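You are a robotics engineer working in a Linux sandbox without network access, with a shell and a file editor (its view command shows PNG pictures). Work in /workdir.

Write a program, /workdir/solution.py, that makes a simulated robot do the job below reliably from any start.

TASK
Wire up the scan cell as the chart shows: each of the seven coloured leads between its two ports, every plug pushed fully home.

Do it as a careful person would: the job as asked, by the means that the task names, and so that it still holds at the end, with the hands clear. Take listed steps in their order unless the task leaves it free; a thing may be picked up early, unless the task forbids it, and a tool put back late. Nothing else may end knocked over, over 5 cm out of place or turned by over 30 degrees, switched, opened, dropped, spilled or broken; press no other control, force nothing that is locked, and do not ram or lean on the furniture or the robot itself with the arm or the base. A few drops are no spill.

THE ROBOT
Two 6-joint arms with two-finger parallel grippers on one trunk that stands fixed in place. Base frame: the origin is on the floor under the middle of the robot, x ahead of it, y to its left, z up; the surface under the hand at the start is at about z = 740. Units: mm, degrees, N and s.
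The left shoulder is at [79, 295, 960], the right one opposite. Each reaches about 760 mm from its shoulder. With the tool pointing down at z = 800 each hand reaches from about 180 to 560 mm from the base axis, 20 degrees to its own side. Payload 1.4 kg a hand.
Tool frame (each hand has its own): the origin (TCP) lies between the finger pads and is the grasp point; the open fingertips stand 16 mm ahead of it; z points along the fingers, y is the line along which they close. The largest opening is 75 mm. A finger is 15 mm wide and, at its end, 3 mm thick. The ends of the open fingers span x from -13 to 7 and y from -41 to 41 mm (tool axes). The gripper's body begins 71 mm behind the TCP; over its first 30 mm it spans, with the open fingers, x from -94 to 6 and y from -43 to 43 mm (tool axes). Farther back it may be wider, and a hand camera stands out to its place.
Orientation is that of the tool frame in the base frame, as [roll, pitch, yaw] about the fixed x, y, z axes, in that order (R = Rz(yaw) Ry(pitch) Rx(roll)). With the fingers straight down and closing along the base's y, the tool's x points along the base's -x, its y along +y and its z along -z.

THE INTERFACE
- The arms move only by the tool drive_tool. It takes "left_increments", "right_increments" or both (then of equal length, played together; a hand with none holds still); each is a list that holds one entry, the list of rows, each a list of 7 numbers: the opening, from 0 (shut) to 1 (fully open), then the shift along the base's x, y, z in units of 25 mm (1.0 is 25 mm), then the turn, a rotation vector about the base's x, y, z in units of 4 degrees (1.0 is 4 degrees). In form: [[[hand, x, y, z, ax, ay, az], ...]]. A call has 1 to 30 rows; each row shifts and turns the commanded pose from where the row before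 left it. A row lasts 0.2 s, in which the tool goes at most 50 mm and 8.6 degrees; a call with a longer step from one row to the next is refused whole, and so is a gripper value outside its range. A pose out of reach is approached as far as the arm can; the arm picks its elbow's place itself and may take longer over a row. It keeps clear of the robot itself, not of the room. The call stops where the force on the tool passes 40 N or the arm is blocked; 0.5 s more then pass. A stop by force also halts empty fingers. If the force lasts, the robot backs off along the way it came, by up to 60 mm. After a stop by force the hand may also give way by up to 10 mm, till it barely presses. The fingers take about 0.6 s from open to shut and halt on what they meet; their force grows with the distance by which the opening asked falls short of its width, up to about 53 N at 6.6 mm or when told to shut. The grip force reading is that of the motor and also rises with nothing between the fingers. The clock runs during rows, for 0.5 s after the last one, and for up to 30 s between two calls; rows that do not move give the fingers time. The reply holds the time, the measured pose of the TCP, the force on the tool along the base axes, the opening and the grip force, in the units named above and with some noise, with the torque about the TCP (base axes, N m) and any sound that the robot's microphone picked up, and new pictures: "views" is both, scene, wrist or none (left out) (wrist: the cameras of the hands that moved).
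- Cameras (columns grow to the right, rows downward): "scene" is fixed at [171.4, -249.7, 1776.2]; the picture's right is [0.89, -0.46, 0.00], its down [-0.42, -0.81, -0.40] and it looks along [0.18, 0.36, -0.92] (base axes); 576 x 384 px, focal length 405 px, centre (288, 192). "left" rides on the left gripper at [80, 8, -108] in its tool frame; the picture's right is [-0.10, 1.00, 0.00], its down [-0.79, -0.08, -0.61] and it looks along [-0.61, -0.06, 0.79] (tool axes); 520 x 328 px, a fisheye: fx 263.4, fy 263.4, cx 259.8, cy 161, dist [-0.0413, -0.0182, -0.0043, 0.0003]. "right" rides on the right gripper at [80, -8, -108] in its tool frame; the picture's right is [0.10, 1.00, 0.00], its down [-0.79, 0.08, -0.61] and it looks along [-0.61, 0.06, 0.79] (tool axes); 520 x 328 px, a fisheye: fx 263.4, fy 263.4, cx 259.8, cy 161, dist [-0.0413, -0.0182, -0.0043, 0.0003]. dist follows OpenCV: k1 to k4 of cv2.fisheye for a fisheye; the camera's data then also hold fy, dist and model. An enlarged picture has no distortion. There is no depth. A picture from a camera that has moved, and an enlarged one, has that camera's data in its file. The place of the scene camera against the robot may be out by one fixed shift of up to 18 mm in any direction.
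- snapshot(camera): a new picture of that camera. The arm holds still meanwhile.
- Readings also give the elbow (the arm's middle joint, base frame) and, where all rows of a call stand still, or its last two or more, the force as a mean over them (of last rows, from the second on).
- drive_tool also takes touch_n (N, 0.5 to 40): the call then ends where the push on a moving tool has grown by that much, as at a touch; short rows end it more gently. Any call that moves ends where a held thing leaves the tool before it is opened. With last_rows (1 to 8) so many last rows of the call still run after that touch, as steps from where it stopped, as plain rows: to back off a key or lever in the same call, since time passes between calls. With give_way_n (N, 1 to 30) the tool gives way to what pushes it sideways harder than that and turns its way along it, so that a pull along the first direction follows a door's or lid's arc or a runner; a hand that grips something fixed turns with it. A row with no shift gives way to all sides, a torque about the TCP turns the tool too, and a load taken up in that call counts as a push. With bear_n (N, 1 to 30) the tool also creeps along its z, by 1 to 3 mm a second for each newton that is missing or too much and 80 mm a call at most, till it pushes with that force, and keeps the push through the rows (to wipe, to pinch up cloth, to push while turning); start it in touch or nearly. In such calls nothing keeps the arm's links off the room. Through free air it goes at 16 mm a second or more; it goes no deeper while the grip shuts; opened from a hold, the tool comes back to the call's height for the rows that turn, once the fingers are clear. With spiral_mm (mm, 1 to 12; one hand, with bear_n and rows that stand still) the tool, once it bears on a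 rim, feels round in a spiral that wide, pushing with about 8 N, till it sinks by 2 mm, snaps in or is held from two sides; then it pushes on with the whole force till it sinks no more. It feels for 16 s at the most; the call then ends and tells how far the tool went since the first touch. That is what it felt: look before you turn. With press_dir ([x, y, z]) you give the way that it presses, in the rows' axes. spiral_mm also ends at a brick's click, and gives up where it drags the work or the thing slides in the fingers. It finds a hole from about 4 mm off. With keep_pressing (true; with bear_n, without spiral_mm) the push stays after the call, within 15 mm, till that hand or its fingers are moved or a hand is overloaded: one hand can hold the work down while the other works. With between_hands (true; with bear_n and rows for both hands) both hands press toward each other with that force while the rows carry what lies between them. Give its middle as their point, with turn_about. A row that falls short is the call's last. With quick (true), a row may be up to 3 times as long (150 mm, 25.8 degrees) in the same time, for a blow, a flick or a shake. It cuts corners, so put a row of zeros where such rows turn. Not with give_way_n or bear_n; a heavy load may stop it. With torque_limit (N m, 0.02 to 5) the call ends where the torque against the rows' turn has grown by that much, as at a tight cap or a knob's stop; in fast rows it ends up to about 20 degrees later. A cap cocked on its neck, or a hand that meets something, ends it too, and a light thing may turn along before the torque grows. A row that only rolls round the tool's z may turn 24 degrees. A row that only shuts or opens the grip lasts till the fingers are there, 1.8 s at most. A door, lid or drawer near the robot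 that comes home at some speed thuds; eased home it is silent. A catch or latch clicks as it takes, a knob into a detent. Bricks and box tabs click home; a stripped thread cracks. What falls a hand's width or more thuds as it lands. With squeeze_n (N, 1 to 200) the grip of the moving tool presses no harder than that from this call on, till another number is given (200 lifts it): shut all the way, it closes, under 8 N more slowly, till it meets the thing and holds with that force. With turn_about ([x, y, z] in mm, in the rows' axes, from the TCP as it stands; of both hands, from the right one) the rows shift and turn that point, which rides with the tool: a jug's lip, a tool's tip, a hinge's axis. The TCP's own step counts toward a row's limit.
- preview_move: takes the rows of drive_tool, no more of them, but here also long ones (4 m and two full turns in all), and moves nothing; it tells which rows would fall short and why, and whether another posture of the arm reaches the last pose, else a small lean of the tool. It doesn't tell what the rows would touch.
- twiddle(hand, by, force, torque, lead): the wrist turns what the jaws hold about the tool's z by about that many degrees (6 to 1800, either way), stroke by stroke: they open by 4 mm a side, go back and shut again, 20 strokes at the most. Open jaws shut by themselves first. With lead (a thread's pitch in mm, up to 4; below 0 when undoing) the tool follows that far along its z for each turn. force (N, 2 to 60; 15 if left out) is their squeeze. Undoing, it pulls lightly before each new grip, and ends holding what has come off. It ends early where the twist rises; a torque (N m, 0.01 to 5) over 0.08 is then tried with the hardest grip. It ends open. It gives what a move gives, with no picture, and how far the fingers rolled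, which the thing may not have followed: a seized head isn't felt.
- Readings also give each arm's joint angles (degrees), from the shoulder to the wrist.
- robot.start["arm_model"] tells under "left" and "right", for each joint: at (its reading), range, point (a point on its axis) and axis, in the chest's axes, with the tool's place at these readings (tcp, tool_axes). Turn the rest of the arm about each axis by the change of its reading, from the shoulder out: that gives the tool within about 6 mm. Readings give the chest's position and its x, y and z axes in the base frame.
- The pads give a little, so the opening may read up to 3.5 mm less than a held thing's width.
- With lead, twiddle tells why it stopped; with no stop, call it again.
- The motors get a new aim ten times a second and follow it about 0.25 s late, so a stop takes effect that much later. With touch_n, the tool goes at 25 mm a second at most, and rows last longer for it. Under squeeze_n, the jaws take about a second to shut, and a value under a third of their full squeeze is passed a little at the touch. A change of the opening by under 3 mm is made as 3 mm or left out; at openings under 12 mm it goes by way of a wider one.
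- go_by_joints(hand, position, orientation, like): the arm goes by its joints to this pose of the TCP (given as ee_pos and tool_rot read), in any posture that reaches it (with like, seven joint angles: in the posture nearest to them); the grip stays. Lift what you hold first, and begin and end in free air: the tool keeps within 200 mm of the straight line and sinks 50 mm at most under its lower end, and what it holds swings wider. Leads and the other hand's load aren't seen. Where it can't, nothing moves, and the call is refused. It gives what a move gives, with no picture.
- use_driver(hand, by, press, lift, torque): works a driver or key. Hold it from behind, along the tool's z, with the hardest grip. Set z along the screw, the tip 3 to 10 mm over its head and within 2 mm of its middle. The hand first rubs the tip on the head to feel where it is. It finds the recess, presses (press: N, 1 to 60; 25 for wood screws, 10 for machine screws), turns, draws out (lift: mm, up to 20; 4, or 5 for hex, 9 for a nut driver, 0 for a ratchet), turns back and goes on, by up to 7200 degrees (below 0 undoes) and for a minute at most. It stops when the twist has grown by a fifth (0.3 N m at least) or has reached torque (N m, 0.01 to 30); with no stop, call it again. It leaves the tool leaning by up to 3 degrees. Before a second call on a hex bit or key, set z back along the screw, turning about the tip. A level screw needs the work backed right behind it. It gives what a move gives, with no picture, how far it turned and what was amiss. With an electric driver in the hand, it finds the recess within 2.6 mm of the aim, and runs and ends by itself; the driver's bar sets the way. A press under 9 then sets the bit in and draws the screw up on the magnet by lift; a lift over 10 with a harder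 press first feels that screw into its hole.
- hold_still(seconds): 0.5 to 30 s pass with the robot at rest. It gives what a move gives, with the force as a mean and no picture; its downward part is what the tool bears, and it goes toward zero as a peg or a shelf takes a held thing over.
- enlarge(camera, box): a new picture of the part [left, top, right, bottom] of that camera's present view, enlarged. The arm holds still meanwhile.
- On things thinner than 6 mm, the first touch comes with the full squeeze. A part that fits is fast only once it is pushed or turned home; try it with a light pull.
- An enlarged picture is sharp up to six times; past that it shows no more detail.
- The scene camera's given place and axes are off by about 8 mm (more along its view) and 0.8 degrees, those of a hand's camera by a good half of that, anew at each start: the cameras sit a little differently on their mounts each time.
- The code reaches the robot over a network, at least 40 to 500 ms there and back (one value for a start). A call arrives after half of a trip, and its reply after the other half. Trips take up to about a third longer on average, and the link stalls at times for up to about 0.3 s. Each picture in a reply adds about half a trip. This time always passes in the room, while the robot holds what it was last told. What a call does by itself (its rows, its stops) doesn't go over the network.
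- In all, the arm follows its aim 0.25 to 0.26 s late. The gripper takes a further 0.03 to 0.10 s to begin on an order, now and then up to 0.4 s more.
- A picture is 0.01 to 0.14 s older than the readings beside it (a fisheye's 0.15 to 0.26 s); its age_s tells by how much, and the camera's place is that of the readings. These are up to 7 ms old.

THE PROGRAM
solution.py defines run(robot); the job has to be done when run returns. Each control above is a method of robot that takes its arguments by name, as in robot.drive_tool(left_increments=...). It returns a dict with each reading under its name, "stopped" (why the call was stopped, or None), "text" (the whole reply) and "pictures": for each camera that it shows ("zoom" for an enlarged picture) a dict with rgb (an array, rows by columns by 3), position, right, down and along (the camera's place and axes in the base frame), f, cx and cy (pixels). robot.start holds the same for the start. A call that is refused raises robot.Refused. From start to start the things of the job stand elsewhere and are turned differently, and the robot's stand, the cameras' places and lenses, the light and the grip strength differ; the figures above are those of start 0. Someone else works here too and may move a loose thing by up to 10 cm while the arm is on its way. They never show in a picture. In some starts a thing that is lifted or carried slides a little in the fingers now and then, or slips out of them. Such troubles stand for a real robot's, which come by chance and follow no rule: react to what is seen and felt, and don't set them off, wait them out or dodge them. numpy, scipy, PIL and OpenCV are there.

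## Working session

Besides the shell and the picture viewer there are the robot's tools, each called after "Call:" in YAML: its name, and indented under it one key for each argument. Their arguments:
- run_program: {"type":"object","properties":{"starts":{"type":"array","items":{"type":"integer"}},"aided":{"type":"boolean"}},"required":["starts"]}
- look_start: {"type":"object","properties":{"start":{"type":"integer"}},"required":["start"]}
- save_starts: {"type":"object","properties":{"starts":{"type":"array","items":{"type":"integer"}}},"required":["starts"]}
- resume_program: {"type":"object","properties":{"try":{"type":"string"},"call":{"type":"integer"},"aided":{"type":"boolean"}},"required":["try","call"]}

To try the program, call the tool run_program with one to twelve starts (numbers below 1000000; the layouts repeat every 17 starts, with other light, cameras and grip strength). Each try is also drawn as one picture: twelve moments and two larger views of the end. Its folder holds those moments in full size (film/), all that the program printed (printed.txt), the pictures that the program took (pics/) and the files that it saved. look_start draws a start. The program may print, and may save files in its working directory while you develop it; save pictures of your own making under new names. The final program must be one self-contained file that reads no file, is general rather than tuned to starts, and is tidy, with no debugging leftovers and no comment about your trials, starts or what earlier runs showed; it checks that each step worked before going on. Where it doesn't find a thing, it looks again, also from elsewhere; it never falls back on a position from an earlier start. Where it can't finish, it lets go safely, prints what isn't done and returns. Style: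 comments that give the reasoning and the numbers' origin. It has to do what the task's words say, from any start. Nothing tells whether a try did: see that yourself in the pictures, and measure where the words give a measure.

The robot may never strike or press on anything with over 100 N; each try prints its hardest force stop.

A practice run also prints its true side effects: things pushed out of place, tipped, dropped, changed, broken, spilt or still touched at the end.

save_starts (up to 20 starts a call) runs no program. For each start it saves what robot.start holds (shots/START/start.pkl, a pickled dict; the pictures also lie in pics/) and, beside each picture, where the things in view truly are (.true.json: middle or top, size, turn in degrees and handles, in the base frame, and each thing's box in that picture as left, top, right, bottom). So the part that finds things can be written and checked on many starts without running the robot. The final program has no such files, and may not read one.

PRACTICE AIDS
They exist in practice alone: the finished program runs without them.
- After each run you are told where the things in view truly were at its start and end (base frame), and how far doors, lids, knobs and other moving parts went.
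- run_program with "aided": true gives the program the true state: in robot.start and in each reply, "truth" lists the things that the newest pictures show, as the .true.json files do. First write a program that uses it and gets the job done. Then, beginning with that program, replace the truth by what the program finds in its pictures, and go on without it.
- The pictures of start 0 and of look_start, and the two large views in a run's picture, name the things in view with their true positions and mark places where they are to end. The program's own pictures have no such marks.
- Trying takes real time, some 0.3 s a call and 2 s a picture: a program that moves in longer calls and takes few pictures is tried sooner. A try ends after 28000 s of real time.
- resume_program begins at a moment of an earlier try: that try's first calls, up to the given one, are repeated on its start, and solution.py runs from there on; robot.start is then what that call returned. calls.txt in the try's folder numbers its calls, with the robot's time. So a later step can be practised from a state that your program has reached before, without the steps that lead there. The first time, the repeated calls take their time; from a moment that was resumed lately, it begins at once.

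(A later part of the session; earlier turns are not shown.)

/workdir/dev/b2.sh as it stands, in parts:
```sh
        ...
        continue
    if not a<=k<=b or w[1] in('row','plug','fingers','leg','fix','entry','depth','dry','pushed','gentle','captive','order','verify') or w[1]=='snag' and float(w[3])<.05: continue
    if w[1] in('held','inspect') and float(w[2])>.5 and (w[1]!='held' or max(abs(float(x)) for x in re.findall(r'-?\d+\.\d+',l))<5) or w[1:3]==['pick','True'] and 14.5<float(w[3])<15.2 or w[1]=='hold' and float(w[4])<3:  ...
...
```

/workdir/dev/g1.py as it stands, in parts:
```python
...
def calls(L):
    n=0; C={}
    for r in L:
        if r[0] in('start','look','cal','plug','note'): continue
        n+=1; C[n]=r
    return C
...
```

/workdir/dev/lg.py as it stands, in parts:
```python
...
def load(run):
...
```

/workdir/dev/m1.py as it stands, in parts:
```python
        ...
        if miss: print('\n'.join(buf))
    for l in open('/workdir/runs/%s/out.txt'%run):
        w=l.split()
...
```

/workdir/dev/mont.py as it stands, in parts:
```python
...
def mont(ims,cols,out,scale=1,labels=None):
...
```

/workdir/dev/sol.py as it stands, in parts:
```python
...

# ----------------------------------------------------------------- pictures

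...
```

```bash
cd /workdir/dev; sed -i "s/'order','verify')/'order','verify','shot')/" b2.sh; for s in 3 6 12 7 9 14; do echo -n "== $s"; bash b2.sh 017_start$s | cut -c1-200; done; python3 top.py 4 0.42 017_start3:1-6 017_start6:1,3,4,6 017_start12:1,3 017_start7:1,3,4,5,6 017_start9:1,3,4,5,6 017_start14:1,3
```

```text
== 3
0@16 s0+14 | yel -82,-145,-36 LSS | D l | LIFT [-234 -61 4] [-160 179 6] 1 | !blocked | !force on 40 N | OK
1@50 s1+13 | yel -217,251,-107 SCS | RELAY left 10 0 [-190 180 0] | hold 26 32 6.90 1.30 0 26
2@68 s1+13 | yel -180,175,-47 SCS | D l | OK
3@89 s2+12 | red -254,241,-163 PSA | RELAY left 32 180 [-190 -10 -120] | hold 32 8 4.32 0.55 0 32 | TOW l 0.21 [-219 251 0] [60 0 0]
4@103 s2+12 | red -290,162,-170 SCP | RELAY left -10 180 [-190 -10 -100] | LIFT [-121 197 4] [-130 -95 6] 1
5@132 s2+12 | red -147,-2,42 PSA | D r | LIFT [-212 16 12] [-130 -194 6] -1 | !blocked | OK
6@166 s3+11 | cpu 50.04
== 6
0@16 s0+14 | yel -129,-123,-5 LSS | D l | LIFT [-204 -136 4] [-160 89 6] 1 | !blocked | !blocked | OK
1@52 s1+13 | yel -196,109,-52 SCS | D l | OK
2@72 s2+12 | red -56,-102,17 PSA | D r | LIFT [-200 -134 5] [-130 -134 6] -1 | !blocked | OK
3@105 s3+11 | red -171,-169,59 SCP | D r | held 1.00 [-1 0 1 0 5 1] 1.00 | OK
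4@127 s4+10 | ora -47,26,20 SLI | RELAY left 32 0 [-90 -60 0] | LIFT [-61 67 4] [-145 40 6] -1
5@156 s4+10 | ora -88,-63,18 SLI | D r | LIFT [-257 -96 5] [-130 -70 6] -1 | OK
6@188 s5+9 | cpu 36.21
== 12
0@16 s0+14 | yel -124,-156,-28 LSS | D l | LIFT [-206 -125 4] [-190 69 6] 1 | OK
1@50 s1+13 | yel -240,99,-70 SCS | D l | OK
2@71 s2+12 | red -107,-38,0 PSA | D r | hold 28 0 4.61 0.00 0 28 | LIFT [-252 -62 6] [-160 -134 6] -1 | OK
3@106 s3+11 | red -237,-150,86 SCP | D r | OK
4@127 s4+10 | ora -126,45,20 SLI | D r | LIFT [-272 7 6] [-130 -70 6] -1 | OK
5@160 s5+9 | ora -154,-93,37 SCL | D r | OK
6@180 s6+8 | cpu 31.56
== 7
0@16 s0+14 | yel -102,-113,-32 LSS | D l | LIFT [-242 -47 4] [-130 29 6] 1 | !blocked | !blocked | OK
1@49 s1+13 | yel -165,10,-60 SCS | D l | hold 32 24 5.48 0.11 0 32 | held 1.57 [-16 0 -0 0 -4 -0] 1.00 | ASIDE [15 -60 0] 0.00
2@71 s1+13 | yel -109,4,-32 SCS | D l | pick True 15.20 | !blocked | MISSED | held 0.98 [-3 0 2 -0 5 1] 1.00 | !blocked | MISSED | OK
3@110 s2+12 | red -318,-11,162 SCP | TOW r 0.60 [-287 -21 5] [90 -75 0]
4@122 s2+12 | red -238,-82,173 SCP | RELAY left 10 180 [-190 -100 20] | LIFT [-103 -71 6] [-160 -205 6] 1
5@150 s2+12 | red -194,-98,22 PSA | D r | pick True 11.70 | LIFT [-235 -143 11] [-130 -134 6] -1 | OK
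6@182 s3+11 | cpu 57.70
== 9
0@16 s0+14 | yel -74,-169,28 LSS | D l | LIFT [-177 -209 4] [-175 129 6] 1 | !out of reach | !out of reach | !out of reach | !out of reach | !out of reach | OK
1@51 s1+13 | yel -223,36,-75 SCS | D l | pick True 11.80 | held 1.11 [-4 -0 -0 -0 -11 -1] 1.00 | !blocked | OK
2@72 s2+12 | red -158,-33,-36 PSA | RELAY left 32 0 [-170 -50 0] | LIFT [-283 123 4] [-175 50 6] -1
3@100 s2+12 | red -168,-53,2 PSA | D r | pick True 15.20 | LIFT [-334 -23 6] [-130 -144 6] -1 | OK
4@133 s3+11 | red -155,-107,49 SCP | D l | hold 32 8 4.08 0.31 0 32 | OK
5@155 s4+10 | ora -136,42,72 SLI | D l | hold 26 28 8.00 0.00 0 14 | pick True 15.20 | LIFT [-148 -189 4] [-130 -70 6] -1 | !out of reach | !out of reach | !out of reach | !out of reach | !out of reac
6@198 s4+10 | cpu 38.59
== 14
0@16 s0+14 | yel -160,-152,-10 SCS | D l | hold 32 0 3.12 0.16 0 32 | LIFT [-193 -107 4] [-160 160 6] -1 | OK
1@49 s1+13 | yel -202,158,49 LSS | D l | !blocked | OK
2@70 s2+12 | red -46,-120,-15 SCP | D r | LIFT [-196 -101 6] [-130 -200 6] 1 | OK
3@103 s3+11 | red -167,-199,-53 PSA | D r | OK
4@124 s4+10 | ora -42,92,15 SCL | D r | LIFT [-51 72 4] [-130 -120 6] 1 | OK
5@159 s5+9 | ora -171,-111,-49 SLI | D r | !blocked | OK
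6@179 s6+8 | cpu 37.72
```

View /workdir/tmp/a.png

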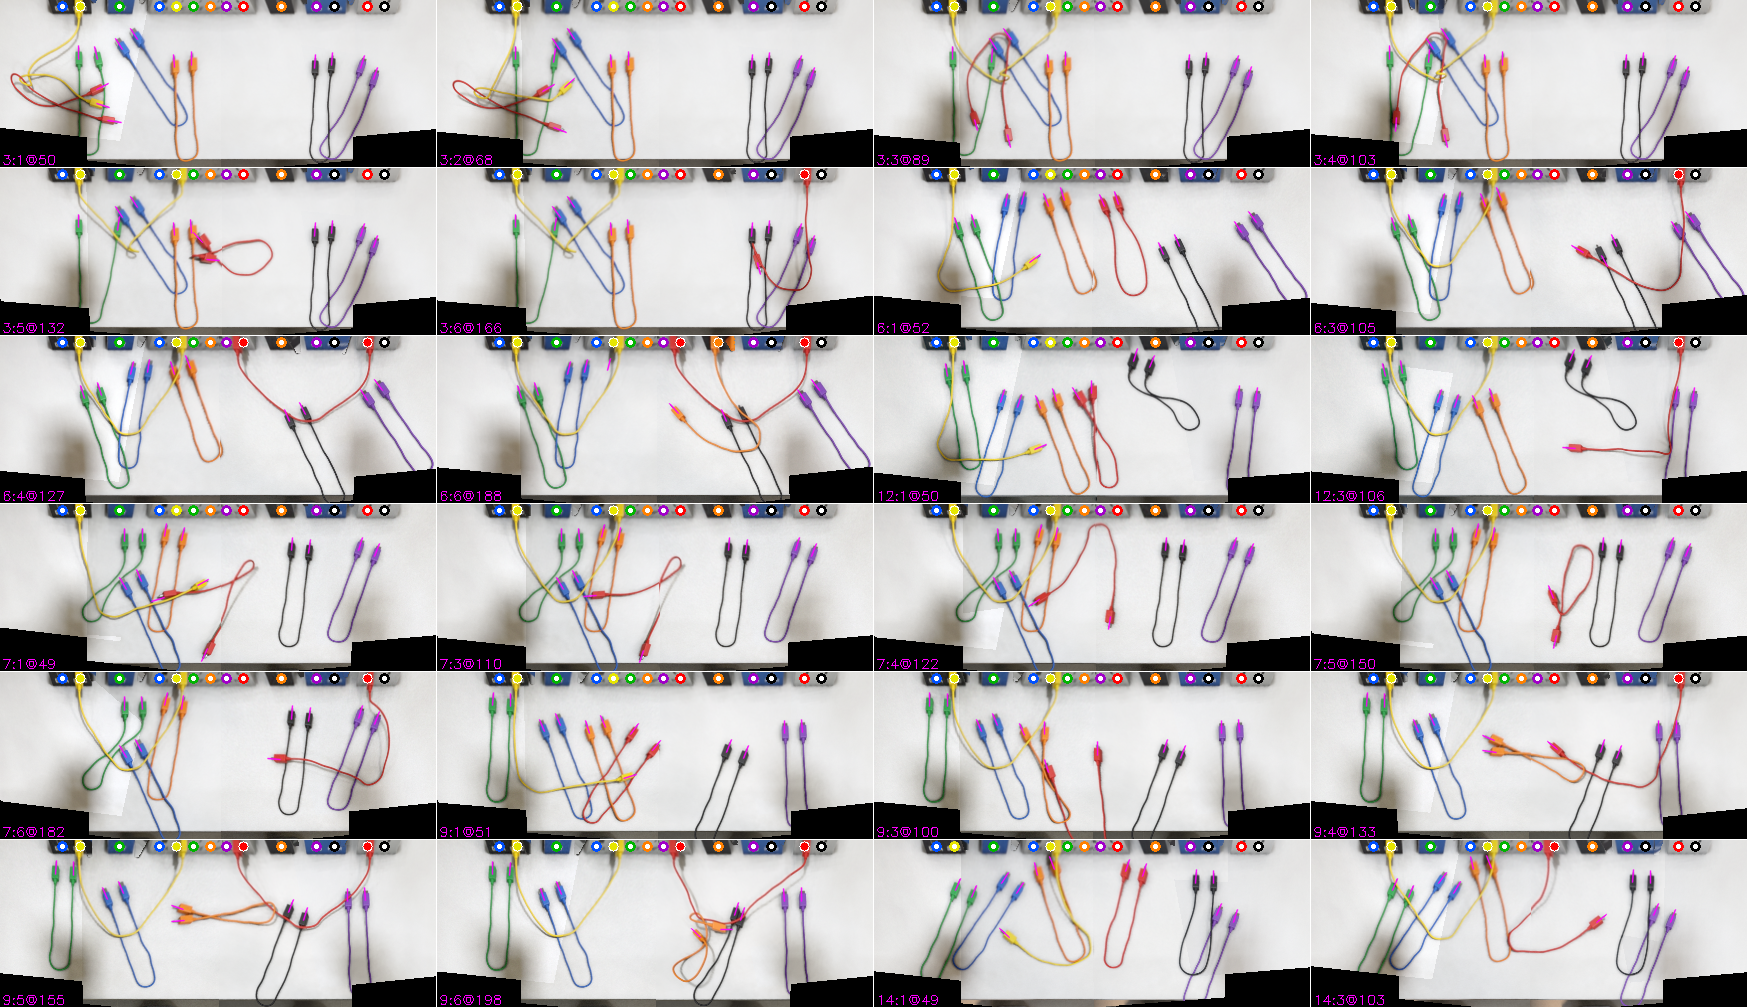

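```bash
cd /workdir/dev && cat > sh1.py <<'E'
import sys,cv2,glob,numpy as np
ims=[]
for a in sys.argv[2:]:
    run,k=a.split(':'); ns=[int(l.split()[0]) for l in open('/workdir/runs/%s/out.txt'%run) if ' shot' in l]
    from g1 import *
    C=calls(load(run)); pic=[n for n in sorted(C) if C[n][2]['pictures']]; fs=[f for f in sorted(glob.glob('/workdir/runs/%s/pics/*.png'%run)) if '/000_' not in f]
    N=int(sys.argv[1])
    for n in ns[N*int(k):N*int(k)+N]:
        im=cv2.imread(fs[pic.index(n)])[::-1,::-1]; im=im[60:,:300] if 'right' in fs[pic.index(n)] else im[60:,220:]
        ims.append(np.ascontiguousarray(im))
mont(ims,N,'/workdir/tmp/a.png',1,['']*len(ims))
E
python3 sh1.py 6 017_start3:0 017_start7:0 017_start12:0 017_start9:1 017_start9:2; grep -m3 -A1 "out of reach" ../runs/017_start9/out.txt | cut -c1-330
```

```text
25    ! left hand out of reach, approached as far as the arm can: row 9 (row 9: the arm would meet the other arm; short by 11.0 mm and 2.0 degrees)
26    shot
27    ! left hand out of reach, approached as far as the arm can: row 1 (row 1: the arm would meet the other arm; short by 15.0 mm and 2.0 degrees)
28    shot
29    ! left hand out of reach, approached as far as the arm can: row 1 (row 1: the arm would meet the other arm; short by 13.0 mm and 2.0 degrees)
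30    shotTraceback (most recent call last):
  File "/workdir/dev/sh1.py", line 6, in <module>
    C=calls(load(run)); pic=[n for n in sorted(C) if C[n][2]['pictures']]; fs=[f for f in sorted(glob.glob('/workdir/runs/%s/pics/*.png'%run)) if '/000_' not in f]
            ~~~~^^^^^
  File "/workdir/dev/lg.py", line 6, in load
    p=glob.glob('/workdir/runs/%s*/log.pkl'%run) if '_' not in run else ['/workdir/runs/%s/log.pkl'%run]
                                                    ^^^^^^^^^^^^^^
TypeError: argument of type 'function' is not iterable
```

View /workdir/tmp/a.png

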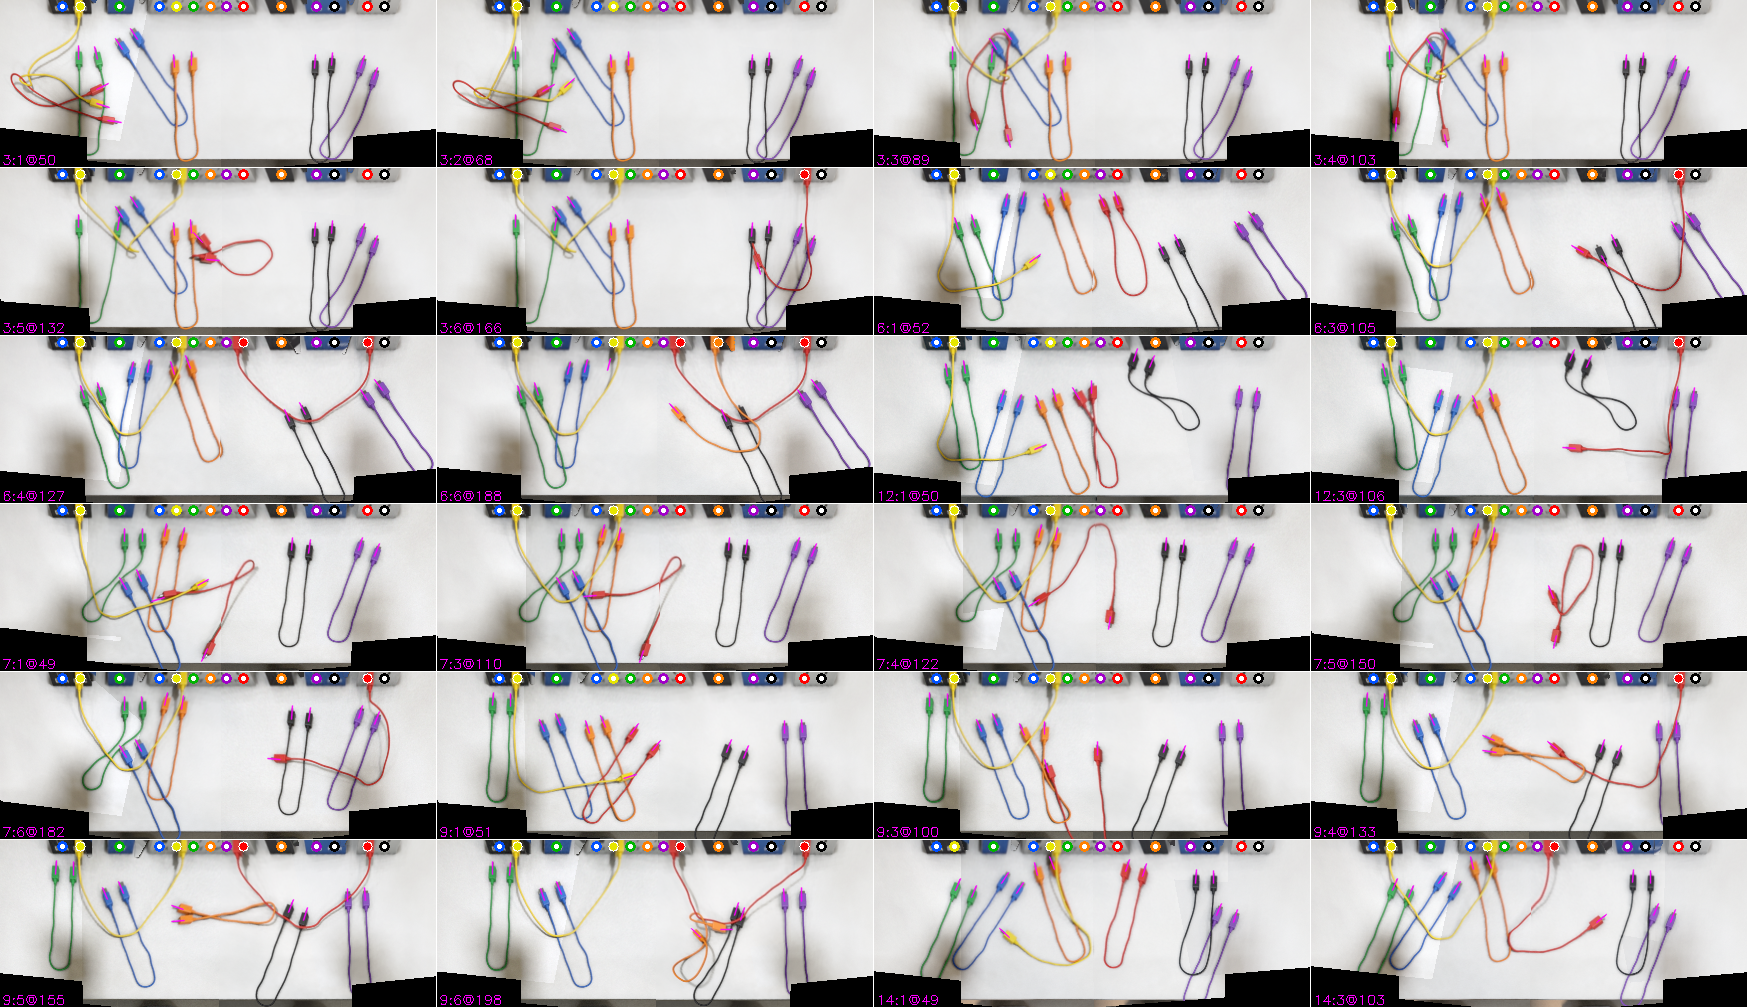

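```bash
cd /workdir/dev && sed -i '/    from g1 import/d; 1a from g1 import *' sh1.py && python3 sh1.py 6 017_start3:0 017_start7:0 017_start12:0 017_start9:2 && cp ../tmp/a.png ../tmp/b.png
```

```text
(no output)
```

View /workdir/tmp/b.png

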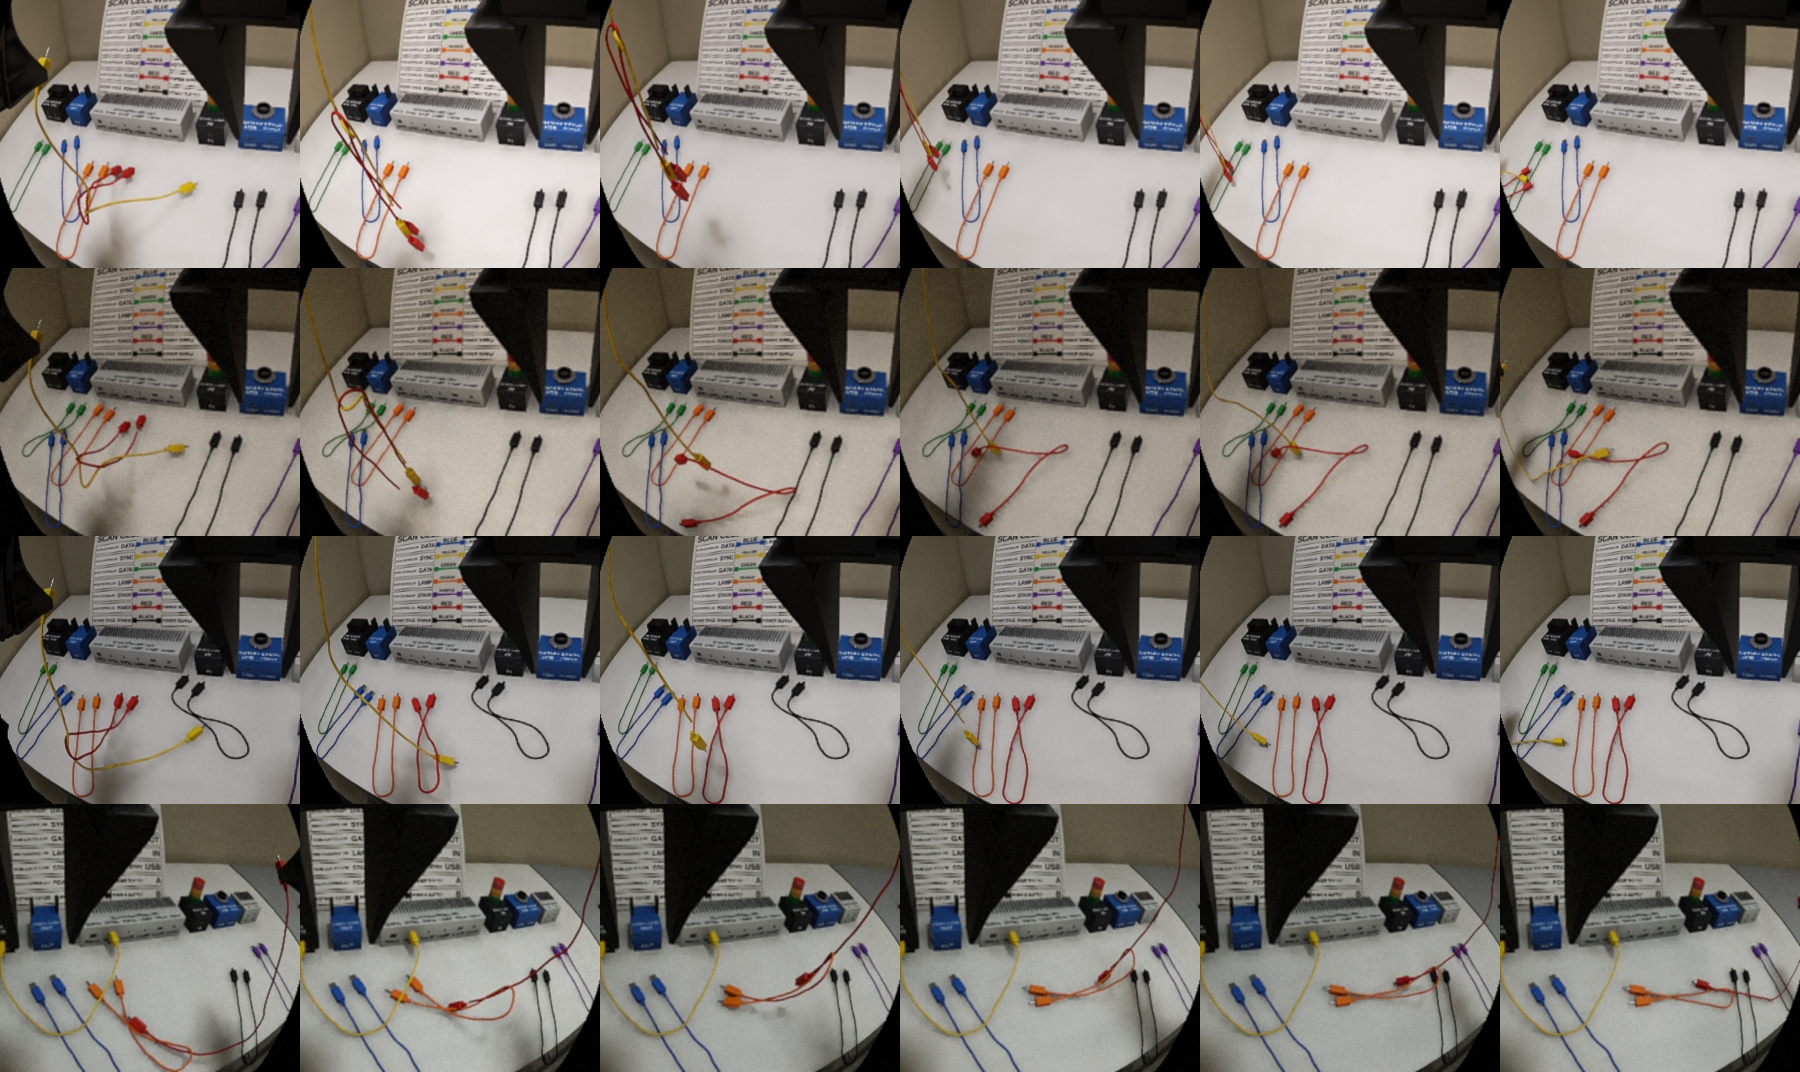

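```bash
cd /workdir/dev && f(){ awk -v a=$2 -v b=$3 '$1>=a && $1<=b' ../runs/$1/out.txt | grep -v -E ' leg | order |SURVEY|shot' | sed 's/hand out of reach, approached as far as the arm can//' | cut -c1-170; echo; }; f 017_start9 166 194; f 017_start3 33 46;  f 017_start7 52 64; f 017_start7 80 104
```

```text
166    gentle 15.60
168    pick True 15.20
168    LIFT [-148.4 -189.5    4.0] [-130.0  -70.0    6.5] -1
169    ! left : row 18 (row 18: the arm would meet the other arm; short by 10.0 mm and 2.0 degrees)
171    ! left : row 2 (row 2: the arm would meet the other arm; short by 9.0 mm and 1.0 degrees)
173    ! left : row 1 (row 1: the arm would meet the other arm; short by 14.0 mm and 2.0 degrees)
179    ! left : row 16 (row 16: the arm would meet the other arm; short by 11.0 mm and 2.0 degrees)
181    ! left : row 1 (row 1: the arm would meet the other arm; short by 20.0 mm and 6.0 degrees)
182    held 1.03 [-0.0 -0.4  0.7  0.4 -0.3 -0.3] 1.00
183    ! left : row 1 (row 1: the arm would meet the other arm; short by 24.0 mm and 3.0 degrees)
184      row left False 0.00 0 tip moved [0.0 0.0 0.0] [ 0.0  0.0 -0.0]
184    dry [-152.5  -13.7  244.8] [ -0.7 -29.0   1.5]
185    ! left : row 1 (row 1: the arm would meet the other arm; short by 26.0 mm and 2.0 degrees)
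186      row left False 0.00 0 tip moved [0.0 0.0 0.0] [0.0 0.0 0.0]
186    dry [-152.5  -13.7  244.8] [ -0.7 -29.0   1.5]
187    ! left : row 1 (row 1: the arm would meet the other arm; short by 24.0 mm and 2.0 degrees)
188      row left False 0.00 0 tip moved [0.0 0.0 0.0] [ 0.0  0.0 -0.0]
188    dry [-152.5  -13.6  244.7] [ -0.7 -29.0   1.5]
188    ASIDE [-15.0  60.0   0.0] 0.00

38    held 0.93 [ 1.4  0.1  1.7 -0.1  0.7  0.3] 1.00
40      row left True 0.91 269 tip moved [0.9 0.0 1.7] [-0.3 -0.4  0.1]
40    dry [-3.5  0.2  3.4] [-0.3 -0.6  0.3]
41    entry [ 1.5 -0.9  0.9] [-3.5  0.8  0.9]
42    depth 4.77 [-0.5  1.7] [-9.7  0.8  0.3]
43    ! stopped in row 11 (left hand): the arm was blocked; the commanded pose is now the measured one
43    pushed [11.2 -0.5  1.2] [-2.8  0.4 -0.1]
44    ! heard: snap | stopped in row 8 (left hand): the force on the tool passed its limit at 40 N (the readings are from after the stop); the commanded pose is now the m
44    pushed [15.9 -0.4  1.7] [-5.4  0.3 -0.1]
44    SEATED [ 1.9 -0.3  1.3  0.2 -1.7 -0.3]

55    fix [ 0.4 -0.4 -1.0 -0.1 -0.4  0.7] [ 2.8 -3.5 -0.8]
56    gentle 15.60
59    snag 1.52 0.00
59    pick True 14.80
61    held 1.57 [-16.4   0.2  -0.9   0.3  -4.3  -0.6] 1.00
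61    ASIDE [ 15.0 -60.0   0.0] 0.00

81    held 0.82 [ 0.5 -0.2  1.0 -0.1 -0.3 -0.8] 1.00
83      row left True 0.88 452 tip moved [-0.4 -0.8  0.3] [ 0.0 -0.2 -0.1]
83    dry [-6.2 -0.4  0.2] [ 0.0 -0.0  0.0]
84    entry [ 2.2 -0.8  1.1] [-1.0 -0.3  3.3]
85    depth 7.58 [0.3 2.9] [-10.2   2.5  -1.9]
86    pushed [9.6 0.1 0.2] [-7.0 -0.2  9.2]
87    ! stopped in row 8 (left hand): the arm was blocked; the commanded pose is now the measured one
87    pushed [12.1  0.6  2.1] [-4.9  0.4 -0.9]
88    MISSED
90    held 0.98 [-3.7  0.4  2.5 -0.2  5.6  1.3] 1.00
92      row left True 0.82 467 tip moved [ 0.1 -0.7  0.5] [-0.0 -0.2 -0.1]
92    dry [-5.9 -0.7  1.6] [-0.4 -0.3  0.9]
93    entry [-0.9  0.5 -0.8] [-4.6  3.3  2.4]
94    depth 3.71 [1.6 0.6] [-12.7   3.6   0.6]
95    pushed [ 7.2  1.1 -1.7] [-9.7  4.0  7.5]
96    ! stopped in row 8 (left hand): the arm was blocked; the commanded pose is now the measured one
96    pushed [10.8  1.8  0.6] [-3.9 -0.7  1.3]
97    MISSED
99    held 0.87 [ 1.1 -0.0 -1.0  0.3  2.9  0.4] 1.00
101      row left True 0.84 477 tip moved [ 0.5 -0.0  0.5] [-0.0 -0.2 -0.0]
101    dry [-6.7 -1.5  0.2] [-0.4 -0.3  0.7]
102    entry [0.7 1.2 1.9] [-6.9  2.8  4.3]
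103    depth 5.99 [2.1 3.6] [-10.8   2.9   1.2]
104    ! heard: snap
104    pushed [12.2  1.4  1.6] [-7.6  2.4  5.9]
104    SEATED [-1.9  1.3  0.1  0.4 -1.2  0.1]
```

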